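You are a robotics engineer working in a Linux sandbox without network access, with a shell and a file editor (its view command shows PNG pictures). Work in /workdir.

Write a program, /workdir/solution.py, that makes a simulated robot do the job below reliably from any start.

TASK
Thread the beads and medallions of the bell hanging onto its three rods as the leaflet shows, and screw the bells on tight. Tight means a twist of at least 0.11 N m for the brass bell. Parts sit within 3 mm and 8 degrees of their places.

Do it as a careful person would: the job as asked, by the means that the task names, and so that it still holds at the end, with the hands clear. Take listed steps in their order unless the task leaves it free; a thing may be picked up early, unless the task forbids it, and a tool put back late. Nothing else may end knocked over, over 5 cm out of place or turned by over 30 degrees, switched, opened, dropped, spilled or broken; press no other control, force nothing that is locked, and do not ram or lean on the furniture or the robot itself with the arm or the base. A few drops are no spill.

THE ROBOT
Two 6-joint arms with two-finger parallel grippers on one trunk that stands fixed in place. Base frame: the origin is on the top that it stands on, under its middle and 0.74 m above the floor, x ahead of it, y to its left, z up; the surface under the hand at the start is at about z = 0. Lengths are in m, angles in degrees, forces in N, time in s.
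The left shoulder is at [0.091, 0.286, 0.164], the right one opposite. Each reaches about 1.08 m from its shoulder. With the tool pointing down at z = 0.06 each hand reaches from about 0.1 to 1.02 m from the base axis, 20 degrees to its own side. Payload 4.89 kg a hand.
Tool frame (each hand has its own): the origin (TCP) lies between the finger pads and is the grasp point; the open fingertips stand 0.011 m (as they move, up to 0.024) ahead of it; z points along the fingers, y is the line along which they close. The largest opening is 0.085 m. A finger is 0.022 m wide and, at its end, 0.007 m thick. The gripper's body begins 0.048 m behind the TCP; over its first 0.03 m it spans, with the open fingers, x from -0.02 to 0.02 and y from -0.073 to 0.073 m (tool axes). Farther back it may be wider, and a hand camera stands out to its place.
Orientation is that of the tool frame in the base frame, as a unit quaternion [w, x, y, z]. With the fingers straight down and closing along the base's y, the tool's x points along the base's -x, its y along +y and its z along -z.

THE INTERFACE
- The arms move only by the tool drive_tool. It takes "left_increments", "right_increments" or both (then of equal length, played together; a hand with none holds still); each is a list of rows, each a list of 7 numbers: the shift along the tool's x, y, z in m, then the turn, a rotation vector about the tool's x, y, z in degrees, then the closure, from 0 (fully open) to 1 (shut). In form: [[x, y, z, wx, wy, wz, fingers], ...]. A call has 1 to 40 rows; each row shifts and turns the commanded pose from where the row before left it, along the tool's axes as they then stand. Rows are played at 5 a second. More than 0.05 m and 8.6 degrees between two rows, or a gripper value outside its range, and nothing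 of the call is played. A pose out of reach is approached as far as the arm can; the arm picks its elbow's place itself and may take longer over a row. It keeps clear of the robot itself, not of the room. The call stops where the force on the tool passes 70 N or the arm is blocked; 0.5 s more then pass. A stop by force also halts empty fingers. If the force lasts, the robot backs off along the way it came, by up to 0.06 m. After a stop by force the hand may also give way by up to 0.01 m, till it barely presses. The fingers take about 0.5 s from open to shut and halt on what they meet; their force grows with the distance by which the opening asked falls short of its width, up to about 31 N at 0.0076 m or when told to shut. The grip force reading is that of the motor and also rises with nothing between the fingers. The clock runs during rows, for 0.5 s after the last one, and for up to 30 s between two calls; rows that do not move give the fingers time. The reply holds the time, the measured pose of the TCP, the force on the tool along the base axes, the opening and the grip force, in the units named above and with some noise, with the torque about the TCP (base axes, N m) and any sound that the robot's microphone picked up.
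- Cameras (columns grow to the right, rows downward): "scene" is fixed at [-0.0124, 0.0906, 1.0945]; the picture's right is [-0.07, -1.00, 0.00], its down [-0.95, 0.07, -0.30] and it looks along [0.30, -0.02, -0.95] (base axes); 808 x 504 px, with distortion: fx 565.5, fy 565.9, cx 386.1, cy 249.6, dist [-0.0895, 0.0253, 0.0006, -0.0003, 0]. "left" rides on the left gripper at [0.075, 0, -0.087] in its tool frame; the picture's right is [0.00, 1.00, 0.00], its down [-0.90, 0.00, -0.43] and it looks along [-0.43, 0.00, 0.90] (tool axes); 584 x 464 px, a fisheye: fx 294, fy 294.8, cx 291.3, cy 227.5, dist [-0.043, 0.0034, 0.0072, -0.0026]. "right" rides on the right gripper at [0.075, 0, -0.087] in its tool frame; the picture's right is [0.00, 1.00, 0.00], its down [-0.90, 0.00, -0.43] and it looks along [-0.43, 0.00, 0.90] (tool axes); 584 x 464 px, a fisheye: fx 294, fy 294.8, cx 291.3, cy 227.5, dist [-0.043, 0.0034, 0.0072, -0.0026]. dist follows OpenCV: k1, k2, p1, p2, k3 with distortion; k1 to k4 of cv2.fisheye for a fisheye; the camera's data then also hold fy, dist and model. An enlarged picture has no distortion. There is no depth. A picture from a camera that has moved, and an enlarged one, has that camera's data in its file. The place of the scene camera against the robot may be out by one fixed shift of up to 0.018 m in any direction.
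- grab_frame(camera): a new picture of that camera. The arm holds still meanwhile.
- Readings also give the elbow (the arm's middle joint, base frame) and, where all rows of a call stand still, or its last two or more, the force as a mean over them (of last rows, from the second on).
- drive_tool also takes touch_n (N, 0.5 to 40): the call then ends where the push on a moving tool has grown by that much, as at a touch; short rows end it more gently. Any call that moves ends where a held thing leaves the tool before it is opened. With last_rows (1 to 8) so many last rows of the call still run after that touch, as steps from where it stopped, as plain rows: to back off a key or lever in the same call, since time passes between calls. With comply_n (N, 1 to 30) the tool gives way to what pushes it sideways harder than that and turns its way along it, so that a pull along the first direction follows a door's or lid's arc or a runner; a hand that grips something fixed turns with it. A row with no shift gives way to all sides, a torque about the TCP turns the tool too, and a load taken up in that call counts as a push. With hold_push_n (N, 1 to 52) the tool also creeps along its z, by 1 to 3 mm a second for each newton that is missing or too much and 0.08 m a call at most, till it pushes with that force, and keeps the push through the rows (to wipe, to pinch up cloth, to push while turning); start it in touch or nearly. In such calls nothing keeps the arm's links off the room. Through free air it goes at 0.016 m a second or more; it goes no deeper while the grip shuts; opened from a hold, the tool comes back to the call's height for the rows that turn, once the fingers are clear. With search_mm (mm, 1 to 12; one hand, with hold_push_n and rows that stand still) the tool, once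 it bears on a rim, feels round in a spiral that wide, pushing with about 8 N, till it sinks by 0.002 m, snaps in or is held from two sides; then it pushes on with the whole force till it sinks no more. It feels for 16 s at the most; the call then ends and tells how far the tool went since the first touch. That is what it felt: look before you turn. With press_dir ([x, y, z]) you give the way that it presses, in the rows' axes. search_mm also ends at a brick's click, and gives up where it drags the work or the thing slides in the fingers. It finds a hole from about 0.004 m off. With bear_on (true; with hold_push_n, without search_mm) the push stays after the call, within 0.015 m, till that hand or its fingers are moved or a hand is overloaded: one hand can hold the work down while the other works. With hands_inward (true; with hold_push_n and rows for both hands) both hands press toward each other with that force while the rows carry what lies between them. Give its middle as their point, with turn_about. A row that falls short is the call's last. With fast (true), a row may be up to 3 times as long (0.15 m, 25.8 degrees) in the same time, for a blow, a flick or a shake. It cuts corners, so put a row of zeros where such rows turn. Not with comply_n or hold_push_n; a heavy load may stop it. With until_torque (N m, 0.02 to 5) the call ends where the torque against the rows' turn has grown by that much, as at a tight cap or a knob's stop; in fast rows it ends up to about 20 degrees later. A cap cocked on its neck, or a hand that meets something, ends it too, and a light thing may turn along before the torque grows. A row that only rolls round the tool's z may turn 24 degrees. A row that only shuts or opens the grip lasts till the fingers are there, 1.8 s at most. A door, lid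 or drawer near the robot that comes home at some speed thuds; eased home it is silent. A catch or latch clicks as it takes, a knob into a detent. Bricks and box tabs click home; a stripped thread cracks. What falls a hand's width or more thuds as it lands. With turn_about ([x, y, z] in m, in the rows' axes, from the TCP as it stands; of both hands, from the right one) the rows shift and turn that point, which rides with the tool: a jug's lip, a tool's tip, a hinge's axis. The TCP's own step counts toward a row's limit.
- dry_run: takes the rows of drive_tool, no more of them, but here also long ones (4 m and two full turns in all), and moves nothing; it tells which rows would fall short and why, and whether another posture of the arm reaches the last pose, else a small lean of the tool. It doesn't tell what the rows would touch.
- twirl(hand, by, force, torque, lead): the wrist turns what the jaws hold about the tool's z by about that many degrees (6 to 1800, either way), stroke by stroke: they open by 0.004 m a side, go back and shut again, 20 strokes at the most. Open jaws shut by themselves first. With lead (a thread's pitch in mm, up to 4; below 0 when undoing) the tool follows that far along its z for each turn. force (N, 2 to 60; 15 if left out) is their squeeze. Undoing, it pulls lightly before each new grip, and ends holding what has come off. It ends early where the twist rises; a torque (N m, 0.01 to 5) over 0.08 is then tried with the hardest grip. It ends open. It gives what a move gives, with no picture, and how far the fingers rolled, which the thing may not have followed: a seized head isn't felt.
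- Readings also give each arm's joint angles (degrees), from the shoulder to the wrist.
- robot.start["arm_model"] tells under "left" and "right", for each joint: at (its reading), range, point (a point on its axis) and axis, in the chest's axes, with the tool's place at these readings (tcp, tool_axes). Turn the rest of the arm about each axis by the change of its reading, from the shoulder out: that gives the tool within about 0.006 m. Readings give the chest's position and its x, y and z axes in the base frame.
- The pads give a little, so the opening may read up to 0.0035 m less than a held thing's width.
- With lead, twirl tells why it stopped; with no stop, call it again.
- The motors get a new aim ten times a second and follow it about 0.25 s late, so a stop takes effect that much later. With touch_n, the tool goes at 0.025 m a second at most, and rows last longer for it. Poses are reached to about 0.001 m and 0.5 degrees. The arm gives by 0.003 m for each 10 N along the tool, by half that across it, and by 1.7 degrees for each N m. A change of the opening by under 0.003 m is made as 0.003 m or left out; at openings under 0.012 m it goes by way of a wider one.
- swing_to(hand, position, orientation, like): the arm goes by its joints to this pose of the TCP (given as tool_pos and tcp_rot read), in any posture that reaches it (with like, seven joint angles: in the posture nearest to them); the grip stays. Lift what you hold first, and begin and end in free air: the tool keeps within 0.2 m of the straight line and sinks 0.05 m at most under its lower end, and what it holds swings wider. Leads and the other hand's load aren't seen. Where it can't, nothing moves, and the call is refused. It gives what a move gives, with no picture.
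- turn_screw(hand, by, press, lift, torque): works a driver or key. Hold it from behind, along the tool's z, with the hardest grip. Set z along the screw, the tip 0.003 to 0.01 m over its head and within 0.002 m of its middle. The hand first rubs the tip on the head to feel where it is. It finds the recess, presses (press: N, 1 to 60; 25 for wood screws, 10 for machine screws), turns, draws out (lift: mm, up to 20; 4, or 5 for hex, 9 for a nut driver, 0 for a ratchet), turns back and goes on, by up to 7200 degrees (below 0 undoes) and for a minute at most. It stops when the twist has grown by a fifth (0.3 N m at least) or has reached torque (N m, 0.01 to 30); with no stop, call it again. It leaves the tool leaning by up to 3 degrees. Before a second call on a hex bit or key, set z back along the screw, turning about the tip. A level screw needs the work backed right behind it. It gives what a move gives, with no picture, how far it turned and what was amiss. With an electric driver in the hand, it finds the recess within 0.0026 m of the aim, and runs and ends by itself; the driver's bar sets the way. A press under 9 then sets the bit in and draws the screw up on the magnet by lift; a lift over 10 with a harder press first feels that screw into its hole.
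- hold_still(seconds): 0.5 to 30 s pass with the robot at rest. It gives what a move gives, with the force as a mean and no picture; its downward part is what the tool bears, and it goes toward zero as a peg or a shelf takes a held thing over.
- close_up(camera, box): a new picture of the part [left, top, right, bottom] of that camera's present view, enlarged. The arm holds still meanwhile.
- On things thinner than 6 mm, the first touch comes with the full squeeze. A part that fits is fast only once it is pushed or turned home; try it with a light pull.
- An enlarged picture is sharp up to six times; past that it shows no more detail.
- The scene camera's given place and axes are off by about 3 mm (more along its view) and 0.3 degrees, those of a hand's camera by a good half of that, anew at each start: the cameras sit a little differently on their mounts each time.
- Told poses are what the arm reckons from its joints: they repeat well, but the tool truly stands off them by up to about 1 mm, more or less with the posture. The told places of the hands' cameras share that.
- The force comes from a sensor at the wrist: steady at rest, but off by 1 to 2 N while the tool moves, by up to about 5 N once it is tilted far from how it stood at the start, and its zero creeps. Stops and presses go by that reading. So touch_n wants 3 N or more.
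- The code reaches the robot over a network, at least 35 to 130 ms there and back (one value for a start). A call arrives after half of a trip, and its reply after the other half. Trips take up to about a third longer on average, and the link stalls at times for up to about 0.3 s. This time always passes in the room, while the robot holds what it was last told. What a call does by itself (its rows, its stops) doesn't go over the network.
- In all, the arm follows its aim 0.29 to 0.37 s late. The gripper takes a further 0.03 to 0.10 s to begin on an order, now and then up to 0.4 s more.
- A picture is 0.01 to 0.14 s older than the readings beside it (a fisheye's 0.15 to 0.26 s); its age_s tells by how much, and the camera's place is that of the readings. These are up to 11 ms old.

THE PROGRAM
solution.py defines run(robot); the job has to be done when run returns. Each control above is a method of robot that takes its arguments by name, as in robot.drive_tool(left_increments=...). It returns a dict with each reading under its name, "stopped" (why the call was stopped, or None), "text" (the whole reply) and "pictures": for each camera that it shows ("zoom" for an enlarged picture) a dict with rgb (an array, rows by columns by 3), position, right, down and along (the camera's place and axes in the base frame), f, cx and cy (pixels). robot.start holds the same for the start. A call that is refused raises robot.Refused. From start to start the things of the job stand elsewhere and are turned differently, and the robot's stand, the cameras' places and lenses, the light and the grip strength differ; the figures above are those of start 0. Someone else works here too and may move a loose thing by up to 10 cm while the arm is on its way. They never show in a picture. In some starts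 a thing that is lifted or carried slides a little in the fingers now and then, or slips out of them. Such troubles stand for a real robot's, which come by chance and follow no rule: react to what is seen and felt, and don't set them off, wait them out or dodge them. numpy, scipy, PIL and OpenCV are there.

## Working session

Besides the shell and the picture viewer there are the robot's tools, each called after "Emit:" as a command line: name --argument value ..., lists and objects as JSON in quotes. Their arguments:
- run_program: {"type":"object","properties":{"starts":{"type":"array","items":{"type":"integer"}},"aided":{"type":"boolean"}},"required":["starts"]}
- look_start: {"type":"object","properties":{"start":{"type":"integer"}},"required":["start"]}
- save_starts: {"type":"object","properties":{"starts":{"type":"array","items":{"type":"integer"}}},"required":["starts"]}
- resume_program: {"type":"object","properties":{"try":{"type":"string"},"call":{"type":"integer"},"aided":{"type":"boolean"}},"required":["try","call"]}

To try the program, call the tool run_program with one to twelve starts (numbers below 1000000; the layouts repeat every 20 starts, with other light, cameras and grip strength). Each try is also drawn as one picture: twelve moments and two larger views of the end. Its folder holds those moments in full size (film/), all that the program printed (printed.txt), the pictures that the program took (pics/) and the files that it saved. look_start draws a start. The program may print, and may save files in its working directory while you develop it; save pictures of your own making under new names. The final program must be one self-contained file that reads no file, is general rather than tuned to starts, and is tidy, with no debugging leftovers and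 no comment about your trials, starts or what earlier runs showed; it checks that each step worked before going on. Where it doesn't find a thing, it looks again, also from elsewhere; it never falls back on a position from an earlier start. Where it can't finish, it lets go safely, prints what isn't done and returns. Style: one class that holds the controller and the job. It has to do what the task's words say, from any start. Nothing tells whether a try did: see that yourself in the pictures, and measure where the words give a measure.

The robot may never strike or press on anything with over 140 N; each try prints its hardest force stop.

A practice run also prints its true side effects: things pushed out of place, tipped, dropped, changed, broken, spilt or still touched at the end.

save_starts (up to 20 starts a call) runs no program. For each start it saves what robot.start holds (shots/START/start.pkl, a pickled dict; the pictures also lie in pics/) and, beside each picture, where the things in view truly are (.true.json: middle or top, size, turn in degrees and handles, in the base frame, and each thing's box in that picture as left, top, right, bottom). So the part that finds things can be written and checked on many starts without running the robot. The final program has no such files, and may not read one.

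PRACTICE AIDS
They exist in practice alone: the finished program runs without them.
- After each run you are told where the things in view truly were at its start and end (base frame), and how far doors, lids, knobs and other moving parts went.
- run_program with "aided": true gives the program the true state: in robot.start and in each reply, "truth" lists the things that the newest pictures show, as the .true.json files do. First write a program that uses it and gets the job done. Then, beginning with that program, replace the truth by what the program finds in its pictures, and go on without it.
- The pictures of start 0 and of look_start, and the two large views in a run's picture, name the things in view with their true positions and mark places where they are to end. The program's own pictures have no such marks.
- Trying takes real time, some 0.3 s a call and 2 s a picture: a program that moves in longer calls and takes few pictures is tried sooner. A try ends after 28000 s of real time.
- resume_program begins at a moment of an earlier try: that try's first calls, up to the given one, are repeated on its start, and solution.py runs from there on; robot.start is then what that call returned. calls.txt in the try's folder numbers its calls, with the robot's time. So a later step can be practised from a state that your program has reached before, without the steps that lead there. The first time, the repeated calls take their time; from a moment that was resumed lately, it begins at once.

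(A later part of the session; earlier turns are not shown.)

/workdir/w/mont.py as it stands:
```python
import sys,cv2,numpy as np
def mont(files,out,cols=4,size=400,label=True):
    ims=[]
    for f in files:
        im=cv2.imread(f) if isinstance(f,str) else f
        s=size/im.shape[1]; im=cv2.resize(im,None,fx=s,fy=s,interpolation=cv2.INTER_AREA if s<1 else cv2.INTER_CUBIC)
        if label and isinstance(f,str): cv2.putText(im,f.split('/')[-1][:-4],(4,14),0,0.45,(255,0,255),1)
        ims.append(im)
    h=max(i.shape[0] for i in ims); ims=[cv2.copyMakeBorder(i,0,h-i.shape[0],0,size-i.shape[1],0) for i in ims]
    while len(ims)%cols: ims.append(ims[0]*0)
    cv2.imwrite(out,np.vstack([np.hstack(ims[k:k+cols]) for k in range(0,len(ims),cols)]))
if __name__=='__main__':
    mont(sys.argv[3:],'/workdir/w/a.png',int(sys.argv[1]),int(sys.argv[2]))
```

Emit:
run_program --starts '[12,13,16]' --aided true

```text
start 12: the program ran to its end; ended at 194 s after 302 calls; force stops 0; side effects: none; picture: runs/013_start12/film.png
truly, at the start (base frame, m): green round bead middle [0.279, 0.271, 0.015], turned -92.0 degrees; blue mirror medallion middle [0.348, -0.337, 0.027], turned -85.0 degrees; yellow barrel bead middle [0.341, 0.269, 0.018], turned -92.0 degrees; yellow barrel bead middle [0.277, 0.205, 0.018], turned -92.0 degrees; orange mirror medallion middle [0.343, -0.271, 0.027], turned -85.0 degrees; pink round bead middle [0.339, 0.203, 0.015], turned -92.0 degrees; green round bead middle [0.275, 0.139, 0.015], turned -92.0 degrees; blue mirror medallion middle [0.353, -0.403, 0.027], turned -85.0 degrees; yellow barrel bead middle [0.337, 0.137, 0.018], turned -92.0 degrees; brass bell middle [0.281, -0.276, 0.024], turned -85.0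 degrees; brass bell middle [0.286, -0.342, 0.024], turned -85.0 degrees; brass bell middle [0.291, -0.408, 0.024], turned -85.0 degrees; bell hanging leaflet middle [0.58, -0.311, 0.133], turned -100.0 degrees; hanger bar middle [0.295, -0.08, 0.076], turned -90.0 degrees; bead bar holder middle [0.295, -0.08, 0.014], turned -90.0 degrees; bead tray middle [0.308, 0.204, 0.007], turned -92.0 degrees
truly, at the end (base frame, m): green round bead middle [0.279, 0.271, 0.015], turned -92.0 degrees; blue mirror medallion middle [0.348, -0.337, 0.027], turned -85.0 degrees; yellow barrel bead middle [0.341, 0.269, 0.018], turned -92.0 degrees; yellow barrel bead middle [0.277, 0.205, 0.018], turned -92.0 degrees; orange mirror medallion middle [0.343, -0.271, 0.027], turned -85.0 degrees; pink round bead middle [0.339, 0.203, 0.015], turned -92.0 degrees; green round bead middle [0.295, 0.0, 0.049], turned -95.0 degrees; blue mirror medallion middle [0.353, -0.403, 0.027], turned -85.0 degrees; yellow barrel bead middle [0.336, 0.137, 0.018], turned -92.0 degrees; brass bell middle [0.281, -0.276, 0.024], turned -85.0 degrees; brass bell middle [0.286, -0.342, 0.024], turned -85.0 degrees; brass bell middle [0.291, -0.408, 0.024], turned -85.0 degrees
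Stopped: the yellow bead does not get onto the middle rod.
Not done: the blue medallion is not on the left rod.
Not done: the yellow bead is not on the left rod.
Not done: the bell is not on the left rod.
Not done: no bell is tight on the left rod.
Not done: the yellow bead is not on the middle rod.
Not done: the orange medallion is not on the middle rod.
Not done: the pink bead is not on the middle rod.
Not done: the bell is not on the middle rod.
Not done: no bell is tight on the middle rod.
Not done: the green bead is not on the right rod.
Not done: the blue medallion is not on the right rod.
Not done: the yellow bead is not on the right rod.
Not done: the bell is not on the right rod.
Not done: no bell is tight on the right rod.

start 13: the program ran to its end; ended at 352 s after 329 calls; force stops 0; side effects: none; picture: runs/013_start13/film.png
truly, at the start (base frame, m): green round bead middle [0.269, 0.256, 0.015], turned -80.0 degrees; blue mirror medallion middle [0.34, -0.345, 0.027], turned -87.0 degrees; yellow barrel bead middle [0.33, 0.267, 0.018], turned -80.0 degrees; yellow barrel bead middle [0.281, 0.191, 0.018], turned -80.0 degrees; orange mirror medallion middle [0.337, -0.279, 0.027], turned -87.0 degrees; pink round bead middle [0.342, 0.202, 0.015], turned -80.0 degrees; green round bead middle [0.292, 0.126, 0.015], turned -80.0 degrees; blue mirror medallion middle [0.344, -0.411, 0.027], turned -87.0 degrees; yellow barrel bead middle [0.353, 0.137, 0.018], turned -80.0 degrees; brass bell middle [0.275, -0.282, 0.024], turned -87.0 degrees; brass bell middle [0.278, -0.348, 0.024], turned -87.0 degrees; brass bell middle [0.282, -0.414, 0.024], turned -87.0 degrees; bell hanging leaflet middle [0.582, -0.315,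 0.133], turned -88.0 degrees; hanger bar middle [0.295, -0.08, 0.076], turned -90.0 degrees; bead bar holder middle [0.295, -0.08, 0.014], turned -90.0 degrees
truly, at the end (base frame, m): green round bead middle [0.295, -0.16, 0.049], turned -67.0 degrees; blue mirror medallion middle [0.295, 0.001, 0.081], turned -90.0 degrees; yellow barrel bead middle [0.296, 0.001, 0.116], turned -80.0 degrees; yellow barrel bead middle [0.281, 0.191, 0.018], turned -80.0 degrees; orange mirror medallion middle [0.295, -0.079, 0.087], turned -90.0 degrees; pink round bead middle [0.342, 0.202, 0.015], turned -80.0 degrees; green round bead middle [0.295, 0.001, 0.049], turned -68.0 degrees; blue mirror medallion middle [0.296, -0.159, 0.081], turned -90.0 degrees; yellow barrel bead middle [0.296, -0.08, 0.052], turned -72.0 degrees; brass bell middle [0.274, -0.282, 0.024], turned -87.0 degrees; brass bell middle [0.278, -0.348, 0.024], turned -87.0 degrees; brass bell middle [0.282, -0.414, 0.024], turned -87.0 degrees
Stopped: the bar with its rods is not found.
Not done: the bell is not on the left rod.
Not done: no bell is tight on the left rod.
Not done: the pink bead is not on the middle rod.
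Not done: the bell is not on the middle rod.
Not done: no bell is tight on the middle rod.
Not done: the yellow bead is not on the right rod.
Not done: the bell is not on the right rod.
Not done: no bell is tight on the right rod.

start 16: the program ran to its end; ended at 339 s after 288 calls; force stops 0; side effects: none; picture: runs/013_start16/film.png
truly, at the start (base frame, m): green round bead middle [0.229, 0.254, 0.015], turned -90.0 degrees; blue mirror medallion middle [0.284, -0.355, 0.027], turned -99.0 degrees; yellow barrel bead middle [0.291, 0.254, 0.018], turned -90.0 degrees; yellow barrel bead middle [0.23, 0.188, 0.018], turned -90.0 degrees; orange mirror medallion middle [0.294, -0.289, 0.027], turned -99.0 degrees; pink round bead middle [0.292, 0.188, 0.015], turned -90.0 degrees; green round bead middle [0.23, 0.122, 0.015], turned -90.0 degrees; blue mirror medallion middle [0.274, -0.42, 0.027], turned -99.0 degrees; yellow barrel bead middle [0.292, 0.122, 0.018], turned -90.0 degrees; brass bell middle [0.233, -0.28, 0.024], turned -99.0 degrees; brass bell middle [0.223, -0.345, 0.024], turned -99.0 degrees; brass bell middle [0.212, -0.41, 0.024], turned -99.0 degrees; bell hanging leaflet middle [0.519, -0.355, 0.133], turned -81.0 degrees; hanger bar middle [0.245, -0.08, 0.076], turned -90.0 degrees
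truly, at the end (base frame, m): green round bead middle [0.245, -0.16, 0.049], turned -38.0 degrees; blue mirror medallion middle [0.245, 0.0, 0.081], turned -90.0 degrees; yellow barrel bead middle [0.291, 0.255, 0.018], turned -90.0 degrees; yellow barrel bead middle [0.23, 0.188, 0.018], turned -90.0 degrees; orange mirror medallion middle [0.244, -0.08, 0.087], turned -90.0 degrees; pink round bead middle [0.292, 0.189, 0.015], turned -90.0 degrees; green round bead middle [0.246, 0.0, 0.049], turned -89.0 degrees; blue mirror medallion middle [0.274, -0.42, 0.027], turned -99.0 degrees; yellow barrel bead middle [0.245, -0.08, 0.052], turned -89.0 degrees; brass bell middle [0.233, -0.28, 0.024], turned -99.0 degrees; brass bell middle [0.223, -0.345, 0.024], turned -99.0 degrees; brass bell middle [0.212, -0.41, 0.024], turned -99.0 degrees
Stopped: the bar with its rods is not found.
Not done: the yellow bead is not on the left rod.
Not done: the bell is not on the left rod.
Not done: no bell is tight on the left rod.
Not done: the pink bead is not on the middle rod.
Not done: the bell is not on the middle rod.
Not done: no bell is tight on the middle rod.
Not done: the blue medallion is not on the right rod.
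Not done: the yellow bead is not on the right rod.
Not done: the bell is not on the right rod.
Not done: no bell is tight on the right rod.
```

```bash
cd /workdir; cut -c1-260 runs/013_start12/events.txt | head -40; echo; cut -c1-200 runs/013_start13/events.txt | tail -32; echo;  cut -c1-200 runs/013_start16/events.txt | tail -22
cat > w/show.py <<'EOF'
import sys,pickle,cv2,numpy as np; sys.path.insert(0,'/workdir/w')
from mont import mont
def load(run,n):
    d=pickle.load(open(f'{run}/v{n:03d}.pkl','rb')); d['rgb']=cv2.imdecode(d['rgb'],1); return d
if __name__=='__main__':
    cols,size=int(sys.argv[1]),int(sys.argv[2]); ims=[]
    for a in sys.argv[3:]:
        if not a[0].isdigit() or '_' in a:
            run='/workdir/runs/'+a
            try: F=pickle.load(open(run+'/fits.pkl','rb'))
            except Exception: F=[]
            continue
        n=int(a.rstrip('r')); im=load(run,n)['rgb'][:,:,::-1].copy()
        fs=[f for f in F if f[0]==n]
        if fs and not a.endswith('r'):
            best={}
            for f in fs:
                if f[1] not in best or f[2]>=best[f[1]][2]: best[f[1]]=f
            for f in best.values():
                for u in f[3]: cv2.circle(im,tuple(np.int32(u*16)),14,(255,255,0),-1,cv2.LINE_AA,4)
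            cv2.putText(im,' '.join(f'{f[2]:.2f}' for f in best.values()),(4,50),0,0.8,(255,0,255),2)
        cv2.putText(im,f"{run.split('start')[1]}:{n}",(4,22),0,0.8,(255,0,255),2); ims.append(im)
    mont(ims,'/workdir/w/a.png',cols,size)
EOF
```

```text
  25.3 measure_rods  -> True right mount [-0.0561 -0.9405 -0.9083 -0.0832 -0.0457 -0.0226] tips [[ 0.2945 -0.0001  0.135 ] [ 0.2946 -0.0801  0.135 ] [ 0.2946 -0.1601  0.135 ]]
  31.6 survey [[ 0.33   -0.3501  0.3   ],[green bead,pink bead,yellow bead,blue medallion,orange medallion,bell]] -> None [<yellow bead [ 0.2907 -0.4092  0.018 ] z[0. 0. 1.] yaw0.0 s0.61 c0.56>,<blue medallion [ 0.3527 -0.4028  0.027 ] z[0. 0. 1.] yaw-265.5 s0
  57.5 measure_rods  -> True left mount [-0.5927 -0.4231  1.3545  0.1319 -0.0828 -0.045 ] tips [[ 0.2943  0.0002  0.135 ] [ 0.2946 -0.0798  0.135 ] [ 0.2949 -0.1599  0.135 ]]
  64.4 survey [[0.33   0.1902 0.3   ],[green bead,pink bead,yellow bead,blue medallion,orange medallion,bell]] -> None [<yellow bead [ 0.2907 -0.4092  0.018 ] z[0. 0. 1.] yaw0.0 s0.61 c0.56>,<blue medallion [ 0.3527 -0.4028  0.027 ] z[0. 0. 1.] yaw-265.5 s0.75
  64.4 find [green bead,[0.2943 0.0002 0.135 ]] -> <green bead [0.2746 0.1383 0.015 ] z[0. 0. 1.] yaw0.0 s0.84 c0.88> 
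  70.3 look_closely  -> <green bead [0.2743 0.1387 0.015 ] z[0. 0. 1.] yaw0.0 s0.72 c0.89> 
  77.0 pick  -> True 
  80.5 measure_held  -> True [ 0.2519  0.1212 17.2274] bore [-0.004   0.0055 -1.    ]
  80.5 hover  -> True 
  85.8 lower_onto  -> True tip [ 0.2947 -0.0001  0.135 ] F [-0.6, -0.1, 0.5] foot 0.0659
  90.5 on_rod  -> <green bead [0.2944 0.     0.0478] z[0. 0. 1.] yaw-269.9 s0.78 c0.75> 
  90.5 add [green bead,0] -> None 
  90.5 find [yellow bead,[ 0.2946 -0.0798  0.135 ]] -> <yellow bead [ 0.2907 -0.4092  0.018 ] z[0. 0. 1.] yaw0.0 s0.61 c0.56> 
 100.8 look_closely  -> None 
 100.8 pick  -> False 
 104.5 survey [[ 0.33   -0.4092  0.3   ],[yellow bead]] -> None [<blue medallion [ 0.3527 -0.4028  0.027 ] z[0. 0. 1.] yaw-265.5 s0.75 c0.74>,<blue medallion [ 0.3473 -0.3372  0.027 ] z[0. 0. 1.] yaw-265.4 s0.81 c0.74>,<orange medallion [ 0.3421 -0.2715  0.027
 108.1 survey [[ 0.33 -0.35  0.3 ],[yellow bead]] -> None [<blue medallion [ 0.3527 -0.4028  0.027 ] z[0. 0. 1.] yaw-265.5 s0.75 c0.74>,<blue medallion [ 0.3473 -0.3372  0.027 ] z[0. 0. 1.] yaw-265.4 s0.81 c0.74>,<orange medallion [ 0.3421 -0.2715  0.027 ] z[0
 108.1 find [yellow bead,[ 0.2907 -0.4092  0.018 ]] -> <yellow bead [ 0.2909 -0.4091  0.018 ] z[0. 0. 1.] yaw0.0 s0.61 c0.56> 
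 113.5 look_closely  -> None 
 113.5 pick  -> False 
 117.2 survey [[ 0.33   -0.4091  0.3   ],[yellow bead]] -> None [<blue medallion [ 0.3527 -0.4028  0.027 ] z[0. 0. 1.] yaw-265.5 s0.75 c0.74>,<blue medallion [ 0.3473 -0.3372  0.027 ] z[0. 0. 1.] yaw-265.4 s0.81 c0.74>,<orange medallion [ 0.3421 -0.2715  0.027
 120.7 survey [[ 0.33 -0.35  0.3 ],[yellow bead]] -> None [<blue medallion [ 0.3527 -0.4028  0.027 ] z[0. 0. 1.] yaw-265.5 s0.75 c0.74>,<blue medallion [ 0.3473 -0.3372  0.027 ] z[0. 0. 1.] yaw-265.4 s0.81 c0.74>,<orange medallion [ 0.3421 -0.2715  0.027 ] z[0
 120.7 find [yellow bead,[ 0.2909 -0.4091  0.018 ]] -> <yellow bead [ 0.2901 -0.4082  0.018 ] z[0. 0. 1.] yaw0.0 s0.61 c0.60> 
 125.9 look_closely  -> None 
 125.9 pick  -> False 
 129.6 survey [[ 0.33   -0.4082  0.3   ],[yellow bead]] -> None [<blue medallion [ 0.3527 -0.4028  0.027 ] z[0. 0. 1.] yaw-265.5 s0.75 c0.74>,<blue medallion [ 0.3473 -0.3372  0.027 ] z[0. 0. 1.] yaw-265.4 s0.81 c0.74>,<orange medallion [ 0.3421 -0.2715  0.027
 133.5 survey [[ 0.33 -0.35  0.3 ],[yellow bead]] -> None [<blue medallion [ 0.3527 -0.4028  0.027 ] z[0. 0. 1.] yaw-265.5 s0.75 c0.74>,<blue medallion [ 0.3473 -0.3372  0.027 ] z[0. 0. 1.] yaw-265.4 s0.81 c0.74>,<orange medallion [ 0.3421 -0.2715  0.027 ] z[0
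 133.5 find [yellow bead,[ 0.2901 -0.4082  0.018 ]] -> <yellow bead [ 0.2906 -0.4092  0.018 ] z[0. 0. 1.] yaw0.0 s0.61 c0.56> 
 138.7 look_closely  -> None 
 138.7 pick  -> False 
 142.4 survey [[ 0.33   -0.4092  0.3   ],[yellow bead]] -> None [<blue medallion [ 0.3527 -0.4028  0.027 ] z[0. 0. 1.] yaw-265.5 s0.75 c0.74>,<blue medallion [ 0.3473 -0.3372  0.027 ] z[0. 0. 1.] yaw-265.4 s0.81 c0.74>,<orange medallion [ 0.3421 -0.2715  0.027
 146.0 survey [[ 0.33 -0.35  0.3 ],[yellow bead]] -> None [<blue medallion [ 0.3527 -0.4028  0.027 ] z[0. 0. 1.] yaw-265.5 s0.75 c0.74>,<blue medallion [ 0.3473 -0.3372  0.027 ] z[0. 0. 1.] yaw-265.4 s0.81 c0.74>,<orange medallion [ 0.3421 -0.2715  0.027 ] z[0
 146.0 find [yellow bead,[ 0.2906 -0.4092  0.018 ]] -> <yellow bead [ 0.2907 -0.4089  0.018 ] z[0. 0. 1.] yaw0.0 s0.61 c0.56> 
 151.2 look_closely  -> None 
 151.2 pick  -> False 
 154.9 survey [[ 0.33   -0.4089  0.3   ],[yellow bead]] -> None [<blue medallion [ 0.3527 -0.4028  0.027 ] z[0. 0. 1.] yaw-265.5 s0.75 c0.74>,<blue medallion [ 0.3473 -0.3372  0.027 ] z[0. 0. 1.] yaw-265.4 s0.81 c0.74>,<orange medallion [ 0.3421 -0.2715  0.027
 158.4 survey [[ 0.33 -0.35  0.3 ],[yellow bead]] -> None [<blue medallion [ 0.3527 -0.4028  0.027 ] z[0. 0. 1.] yaw-265.5 s0.75 c0.74>,<blue medallion [ 0.3473 -0.3372  0.027 ] z[0. 0. 1.] yaw-265.4 s0.81 c0.74>,<orange medallion [ 0.3421 -0.2715  0.027 ] z[0
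 158.4 find [yellow bead,[ 0.2907 -0.4089  0.018 ]] -> <yellow bead [ 0.2907 -0.4093  0.018 ] z[0. 0. 1.] yaw0.0 s0.61 c0.57> 
 163.7 look_closely  -> None 
 163.7 pick  -> False 

 182.0 on_rod  -> <blue medallion [0.2947 0.0003 0.0814] z[0. 0. 1.] yaw-269.6 s0.70 c0.64> 
 182.0 medallion_skew  -> 0.299 
 182.0 find [orange medallion,[ 0.2944 -0.0801  0.135 ]] -> <orange medallion [ 0.3379 -0.2792  0.027 ] z[0. 0. 1.] yaw-266.8 s0.78 c0.69> 
 187.6 look_closely  -> <orange medallion [ 0.3364 -0.2789  0.027 ] z[0. 0. 1.] yaw-266.9 s0.77 c0.90> 
 194.6 pick  -> True 
 198.6 measure_held  -> True [ 0.3781  0.1409 22.3942] bore [-0.0035  0.0075 -1.    ]
 198.6 hover  -> True 
 204.0 lower_onto  -> True tip [ 0.2949 -0.0801  0.135 ] F [-0.8, -0.5, 4.0] foot 0.0645
 210.9 on_rod  -> <orange medallion [ 0.2951 -0.0793  0.0869] z[0. 0. 1.] yaw89.8 s0.73 c0.71> 
 210.9 add [orange medallion,1] -> None 
 213.1 on_rod  -> <orange medallion [ 0.2952 -0.079   0.0871] z[0. 0. 1.] yaw89.6 s0.74 c0.71> 
 213.1 medallion_skew  -> -0.422 
 213.1 find [blue medallion,[ 0.2948 -0.1604  0.135 ]] -> <blue medallion [ 0.345 -0.411  0.027] z[0. 0. 1.] yaw-267.1 s0.74 c0.74> 
 218.9 look_closely  -> <blue medallion [ 0.3436 -0.4105  0.027 ] z[0. 0. 1.] yaw-266.8 s0.79 c0.94> 
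 225.9 pick  -> True 
 229.9 measure_held  -> True [ 0.43    0.2743 22.5875] bore [-0.0043 -0.0044 -1.    ]
 229.9 hover  -> True 
 235.5 lower_onto  -> True tip [ 0.2949 -0.1595  0.135 ] F [-0.1, -0.7, 0.2] foot 0.0587
 242.4 on_rod  -> <blue medallion [ 0.2955 -0.1592  0.0819] z[0. 0. 1.] yaw-269.8 s0.71 c0.65> 
 242.4 add [blue medallion,2] -> None 
 244.5 on_rod  -> <blue medallion [ 0.2955 -0.1592  0.0819] z[0. 0. 1.] yaw-269.8 s0.71 c0.65> 
 244.5 medallion_skew  -> 0.144 
 244.5 find [yellow bead,[0.2946 0.0002 0.135 ]] -> <yellow bead [0.33   0.2665 0.018 ] z[0. 0. 1.] yaw0.0 s0.74 c0.81> 
 254.1 look_closely  -> <yellow bead [0.3297 0.2665 0.018 ] z[0. 0. 1.] yaw0.0 s0.78 c0.86> 
 261.3 pick  -> True 
 265.4 measure_held  -> True [ 1.0095 -0.4105 14.9985] bore [-0.0022 -0.0025 -1.    ]
 265.4 hover  -> True 
 269.2 lower_onto  -> True tip [0.2947 0.0002 0.135 ] F [-0.9, 0.4, 2.0] foot 0.1027
 273.9 on_rod  -> <yellow bead [0.295  0.0005 0.1168] z[0. 0. 1.] yaw-269.9 s0.78 c0.83> 
 273.9 add [yellow bead,0] -> None 
 276.1 on_rod  -> None 
 351.9 end

 189.8 measure_held  -> True [-0.933   0.0461 21.7888] bore [ 0.0042 -0.0044 -1.    ]
 189.8 hover  -> True 
 195.9 lower_onto  -> True tip [ 0.2448 -0.0008  0.135 ] F [0.0, -0.4, 0.3] foot 0.0587
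 203.2 on_rod  -> <blue medallion [ 0.2447 -0.0003  0.0812] z[0. 0. 1.] yaw89.9 s0.71 c0.68> 
 203.2 add [blue medallion,0] -> None 
 205.7 on_rod  -> <blue medallion [ 0.2447 -0.0006  0.0808] z[0. 0. 1.] yaw89.9 s0.72 c0.68> 
 205.7 medallion_skew  -> -0.061 
 205.7 find [orange medallion,[ 0.245  -0.0806  0.135 ]] -> <orange medallion [ 0.2933 -0.2898  0.027 ] z[0. 0. 1.] yaw81.3 s0.81 c0.54> 
 211.7 look_closely  -> <orange medallion [ 0.2936 -0.2901  0.027 ] z[0. 0. 1.] yaw81.2 s0.79 c0.91> 
 219.3 pick  -> True 
 223.9 measure_held  -> True [ 0.435   0.334  22.4202] bore [ 0.0036  0.0114 -0.9999]
 223.9 hover  -> True 
 229.7 lower_onto  -> True tip [ 0.2447 -0.0809  0.135 ] F [1.0, -0.8, 1.4] foot 0.0649
 237.0 on_rod  -> <orange medallion [ 0.244  -0.0803  0.0866] z[0. 0. 1.] yaw-269.9 s0.74 c0.73> 
 237.0 add [orange medallion,1] -> None 
 239.4 on_rod  -> <orange medallion [ 0.2441 -0.0803  0.0864] z[0. 0. 1.] yaw90.0 s0.73 c0.73> 
 239.4 medallion_skew  -> 0.005 
 239.4 find [blue medallion,[ 0.2447 -0.1607  0.135 ]] -> <blue medallion [ 0.2733 -0.4199  0.027 ] z[0. 0. 1.] yaw81.3 s0.79 c0.85> 
 246.6 look_closely  -> <blue medallion [ 0.2734 -0.4206  0.027 ] z[0. 0. 1.] yaw81.4 s0.80 c0.97> 
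 255.4 pick  -> True 
 260.2 measure_held  -> True [-0.8957  0.0312 23.6684] bore [ 0.42    0.0019 -0.9075]
 338.7 end
```

```bash
cd /workdir && grep -v "^ *[0-9.]* *dry_run" runs/013_start13/log.txt | awk '$1>=273.9 && $1<300' | cut -c1-230 | head -60; echo; awk '$1>=259 && $1<290' runs/013_start16/log.txt | cut -c1-230 | head -50
```

```text
 273.9 hold_still l 0 {'seconds': 0.5} [0.2547, 0.0006, 0.2298] J6 48.4 F [-0.2, 0.5, -0.4] T [-0.05, -0.03, 0.0] gap 0.0395  
 273.9 close_up pic 82
 273.9 > on_rod [pic82,0,[green bead,blue medallion,yellow bead]]
 273.9   fit 82 barrel_outline [0.295  0.0005 0.1168] d [0.3 0.4 0.8] rot [0. 0. 0.] score 0.78
 273.9       yellow bead share 0.83
 273.9 *** on_rod  -> <yellow bead [0.295  0.0005 0.1168] z[0. 0. 1.] yaw-269.9 s0.78 c0.83> 
 273.9 *** add [yellow bead,0] -> None 
 273.9 > medallion_skew [0]
 275.0 drive_tool l 1 {} [0.2547, 0.0006, 0.2299] J6 48.4 F [-0.1, 0.6, -0.5] T [-0.06, -0.02, 0.0] gap 0.0395  
 276.1 hold_still l 0 {'seconds': 0.5} [0.2547, 0.0006, 0.2298] J6 48.4 F [-0.1, 0.6, -0.5] T [-0.06, -0.02, 0.0] gap 0.0395  
 276.1 close_up pic 83
 276.1 > on_rod [pic83,0,[green bead,blue medallion]]
 276.1   fit 83 medallion_outline [0.2946 0.0005 0.0807] d [-0.2  0.4 -0.3] rot [ 0.  0. -0.] score 0.59
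 276.1       blue medallion share 0.44
 276.1 *** on_rod  -> None 
 277.8 drive_tool l 4 {} [0.2547, -0.0003, 0.3603] J6 48.5 F [-0.1, 0.3, -0.4] T [-0.04, -0.01, 0.0] gap 0.0395  
 280.8 drive_tool l 12 {} [0.4513, 0.2983, 0.6208] J6 -2.1 F [-0.5, 0.2, -0.6] T [-0.02, -0.08, 0.0] gap 0.0395  
 283.5 drive_tool r 10 {} [0.3315, -0.08, 0.3598] J6 33.6 F [-0.1, -0.3, 0.3] T [0.06, -0.02, 0.01] gap 0.0853  
 284.6 drive_tool r 2 {} [0.3313, -0.0797, 0.3004] J6 33.5 F [-1.0, -0.3, 0.7] T [0.04, -0.15, 0.02] gap 0.0853  
 285.6 hold_still r 0 {'seconds': 0.5} [0.3311, -0.0798, 0.3003] J6 33.6 F [-1.1, -0.2, 0.7] T [0.02, -0.17, 0.02] gap 0.0853  
 285.6 grab_frame pic 84
 286.6 drive_tool r 1 {} [0.3304, -0.09, 0.3001] J6 32.4 F [-0.9, 0.6, 0.1] T [-0.08, -0.12, -0.01] gap 0.0853  
 287.6 hold_still r 0 {'seconds': 0.5} [0.3304, -0.0896, 0.3] J6 32.5 F [-0.5, 0.4, 0.3] T [-0.05, -0.07, 0.0] gap 0.0853  
 287.6 grab_frame pic 85
 288.7 drive_tool r 2 {} [0.3301, -0.0895, 0.3603] J6 32.5 F [-0.8, -0.7, -0.9] T [0.09, -0.11, 0.01] gap 0.0853  
 291.2 drive_tool r 9 {} [0.45, -0.2998, 0.6201] J6 -2.1 F [-0.8, 0.4, -0.6] T [-0.06, -0.1, 0.0] gap 0.0853  
 293.5 drive_tool l 8 {} [0.3295, 0.1692, 0.3599] J6 21.4 F [-0.6, 0.3, -0.1] T [-0.05, -0.09, 0.0] gap 0.0853  
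 294.6 drive_tool l 2 {} [0.33, 0.1689, 0.3005] J6 21.9 F [-0.1, 0.2, -0.2] T [-0.02, -0.02, 0.01] gap 0.0853  
 295.6 hold_still l 0 {'seconds': 0.5} [0.3299, 0.1689, 0.3007] J6 21.9 F [-0.2, 0.3, 0.1] T [-0.03, -0.03, 0.01] gap 0.0853  
 295.6 grab_frame pic 86
 296.7 drive_tool l 2 {} [0.3304, 0.1693, 0.3599] J6 21.8 F [-0.4, 0.6, -0.4] T [-0.07, -0.06, -0.01] gap 0.0853  
 299.0 drive_tool l 8 {} [0.4501, 0.3008, 0.6196] J6 -2.0 F [-0.8, -0.2, -0.4] T [0.04, -0.1, 0.0] gap 0.0853  

 259.1 drive_tool r 1 {} [0.2448, -0.1334, 0.2127] J6 -40.3 F [0.0, 1.2, 1.0] T [-0.07, -0.03, -0.03] gap 0.0158  
 259.1 > measure_held []
 260.2 hold_still r 0 {'seconds': 0.5} [0.2449, -0.1334, 0.2129] J6 -40.3 F [-0.2, 1.2, 1.3] T [-0.06, -0.06, -0.01] gap 0.0158  
 260.2 close_up pic 71
 260.2   fit 71 medallion_outline [ 0.245  -0.1426  0.1911] d [-0.  -0.1 -0. ] rot [-0.1 -0.3  0.2] score 0.72
 260.2       blue medallion share 0.86
 260.2 *** measure_held  -> True [-0.8957  0.0312 23.6684] bore [ 0.42    0.0019 -0.9075]
 260.2 close_up pic 72
 260.2   fit 72 outline [ 0.2459 -0.1652  0.135 ] d [ 1.2 -4.5  0. ] rot [0. 0. 0.] score 0.3
 261.8 drive_tool r 1 {} [0.2449, -0.1336, 0.2301] J6 -40.7 F [-0.1, 1.3, 0.2] T [-0.16, -0.06, -0.06] gap 0.0158  
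 265.6 drive_tool r 15 {} [0.3304, -0.0806, 0.3004] J6 33.2 F [-0.6, -0.8, -1.2] T [0.09, -0.11, -0.03] gap 0.0158  
 266.7 hold_still r 0 {'seconds': 0.5} [0.3302, -0.0807, 0.3003] J6 33.1 F [-0.4, -0.5, -0.8] T [0.05, -0.08, -0.02] gap 0.0158  
 266.7 grab_frame pic 73
 267.9 drive_tool r 1 {} [0.3302, -0.09, 0.3001] J6 32.7 F [0.0, 0.1, -0.6] T [-0.03, 0.01, -0.03] gap 0.0158  
 269.1 hold_still r 0 {'seconds': 0.5} [0.3303, -0.0898, 0.3001] J6 32.7 F [0.1, -0.1, -0.7] T [-0.01, 0.01, -0.03] gap 0.0158  
 269.1 grab_frame pic 74
 271.5 drive_tool r 7 {} [0.3304, 0.1701, 0.2994] J6 53.6 F [0.2, -0.6, -1.0] T [0.07, 0.02, -0.03] gap 0.0158  
 272.6 hold_still r 0 {'seconds': 0.5} [0.3304, 0.1695, 0.2994] J6 53.5 F [0.2, -0.5, -0.7] T [0.04, 0.01, -0.02] gap 0.0158  
 272.6 grab_frame pic 75
 276.5 drive_tool r 14 {} [0.3308, -0.349, 0.2992] J6 -14.2 F [0.3, 0.4, -1.0] T [-0.08, 0.03, -0.02] gap 0.0158  
 277.6 hold_still r 0 {'seconds': 0.5} [0.3312, -0.349, 0.2995] J6 -14.2 F [0.3, 0.4, -0.8] T [-0.06, 0.04, -0.03] gap 0.0158  
 277.6 grab_frame pic 76
 279.0 drive_tool r 2 {} [0.3308, -0.3491, 0.3605] J6 -14.2 F [0.2, -0.4, -1.3] T [0.05, 0.01, -0.03] gap 0.0158  
 281.6 drive_tool r 9 {} [0.5507, -0.0892, 0.3604] J6 20.9 F [0.1, -0.5, -0.9] T [0.06, 0.0, -0.03] gap 0.0158  
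 282.8 hold_still r 0 {'seconds': 0.5} [0.5507, -0.0901, 0.3603] J6 20.9 F [0.1, -0.4, -0.9] T [0.05, -0.01, -0.03] gap 0.0158  
 282.8 grab_frame pic 77
 285.2 drive_tool r 7 {} [0.55, 0.1696, 0.36] J6 40.3 F [0.2, -0.5, -0.9] T [0.08, 0.0, -0.03] gap 0.0158  
 286.4 hold_still r 0 {'seconds': 0.5} [0.5501, 0.1695, 0.3598] J6 40.3 F [0.0, -0.6, -0.7] T [0.08, -0.04, -0.03] gap 0.0158  
 286.4 grab_frame pic 78
```

```bash
cd /workdir && awk '$1>=25 && $1<32' runs/013_start12/log.txt | cut -c1-200 | grep -v medallion | head -50
```

```text
  25.3 hold_still r 0 {'seconds': 0.5} [0.2946, -0.0815, 0.2052] J6 86.3 F [0.6, 0.3, 0.1] T [-0.03, 0.07, 0.03] gap 0.0851  
  25.3 close_up pic 8
  25.3 close_up pic 9
  25.3 close_up pic 10
  25.3   fit 2 outline [ 0.2958 -0.0005  0.135 ] d [1.  1.3 0. ] rot [0. 0. 0.] score 0.72
  25.3   fit 3 outline [ 0.2959 -0.0802  0.135 ] d [1.1 1.6 0. ] rot [0. 0. 0.] score 0.73
  25.3   fit 4 outline [ 0.2959 -0.16    0.135 ] d [1.1 1.8 0. ] rot [0. 0. 0.] score 0.67
  25.3   fit 5 outline [0.2955 0.0008 0.135 ] d [0.7 2.6 0. ] rot [0. 0. 0.] score 0.76
  25.3   fit 6 outline [ 0.2956 -0.0791  0.135 ] d [0.8 2.7 0. ] rot [0. 0. 0.] score 0.72
  25.3   fit 7 outline [ 0.2955 -0.159   0.135 ] d [0.7 2.8 0. ] rot [0. 0. 0.] score 0.75
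  25.3   fit 8 outline [ 0.2953 -0.0012  0.135 ] d [0.5 0.6 0. ] rot [0. 0. 0.] score 0.8
  25.3   fit 9 outline [ 0.2954 -0.0812  0.135 ] d [0.6 0.6 0. ] rot [0. 0. 0.] score 0.75
  25.3   fit 10 outline [ 0.2954 -0.1612  0.135 ] d [0.6 0.6 0. ] rot [0. 0. 0.] score 0.74
  25.3   fit 2 outline [ 0.2945 -0.0002  0.135 ] d [-0.  -0.1  0. ] rot [0. 0. 0.] score 0.72
  25.3   fit 3 outline [ 0.2946 -0.0801  0.135 ] d [-0. -0.  0.] rot [0. 0. 0.] score 0.74
  25.3   fit 4 outline [ 0.2945 -0.16    0.135 ] d [-0.1  0.1  0. ] rot [0. 0. 0.] score 0.67
  25.3   fit 5 outline [ 0.2945 -0.0002  0.135 ] d [-0.  -0.1  0. ] rot [0. 0. 0.] score 0.76
  25.3   fit 6 outline [ 0.2946 -0.08    0.135 ] d [-0.  0.  0.] rot [0. 0. 0.] score 0.72
  25.3   fit 7 outline [ 0.2946 -0.1601  0.135 ] d [-0.  0.  0.] rot [0. 0. 0.] score 0.76
  25.3   fit 8 outline [0.2945 0.     0.135 ] d [0.  0.1 0. ] rot [0. 0. 0.] score 0.8
  25.3   fit 9 outline [ 0.2946 -0.0801  0.135 ] d [-0.  0.  0.] rot [0. 0. 0.] score 0.75
  25.3   fit 10 outline [ 0.2946 -0.1602  0.135 ] d [ 0.  -0.1  0. ] rot [0. 0. 0.] score 0.75
  25.3 *** measure_rods  -> True right mount [-0.0561 -0.9405 -0.9083 -0.0832 -0.0457 -0.0226] tips [[ 0.2945 -0.0001  0.135 ] [ 0.2946 -0.0801  0.135 ] [ 0.2946 -0.1601  0.135 ]]
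  28.5 drive_tool r 1 {} [0.2946, -0.0816, 0.2303] J6 86.3 F [0.8, 0.4, -0.9] T [-0.04, 0.11, 0.02] gap 0.0851  
  30.6 drive_tool r 7 {} [0.331, -0.3506, 0.2996] J6 -15.0 F [-0.5, 0.6, 0.0] T [-0.08, -0.07, 0.0] gap 0.0851  
  31.6 hold_still r 0 {'seconds': 0.5} [0.3307, -0.3505, 0.2997] J6 -14.7 F [-0.6, 1.2, 0.1] T [-0.16, -0.08, -0.02] gap 0.0851  
  31.6 grab_frame pic 11
  31.6 close_up pic 12
  31.6   fit 12 round_outline [ 0.569  -0.2187  0.015 ] d [17.1  0.2  0. ] rot [0. 0. 0.] score 0.45
  31.6       green bead share 0.03
  31.6 close_up pic 13
  31.6   fit 13 round_outline [ 0.5388 -0.3192  0.015 ] d [16.9 -2.3  0. ] rot [0. 0. 0.] score 0.5
  31.6       green bead share 0.0
  31.6 close_up pic 14
  31.6   fit 14 round_outline [ 0.5693 -0.2605  0.015 ] d [-18.6   2.4   0. ] rot [0. 0. 0.] score 0.44
  31.6       pink bead share 0.03
  31.6 close_up pic 15
  31.6   fit 15 round_outline [ 0.518 -0.487  0.015] d [ 2.2 12.   0. ] rot [0. 0. 0.] score 0.53
  31.6       pink bead share 0.01
  31.6 close_up pic 16
  31.6   fit 16 round_outline [ 0.5363 -0.3881  0.015 ] d [ 2.4 10.8  0. ] rot [0. 0. 0.] score 0.52
  31.6       pink bead share 0.01
  31.6 close_up pic 17
  31.6   fit 17 round_outline [ 0.52  -0.481  0.015] d [  0.1 -10.1   0. ] rot [0. 0. 0.] score 0.52
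  31.6       pink bead share 0.01
  31.6 close_up pic 18
  31.6   fit 18 barrel_outline [ 0.2907 -0.4092  0.018 ] d [ 0.9 -0.2  0. ] rot [0. 0. 0.] score 0.61
  31.6       yellow bead share 0.56
  31.6 close_up pic 19
  31.6   fit 19 barrel_outline [ 0.5948 -0.3152  0.018 ] d [0.9 1.8 0. ] rot [0. 0. 0.] score 0.44
```

```bash
cd /workdir && python3 w/show.py 3 560 013_start12 11 18 013_start13 83 84 85 013_start16 72
```

```text
(no output)
```

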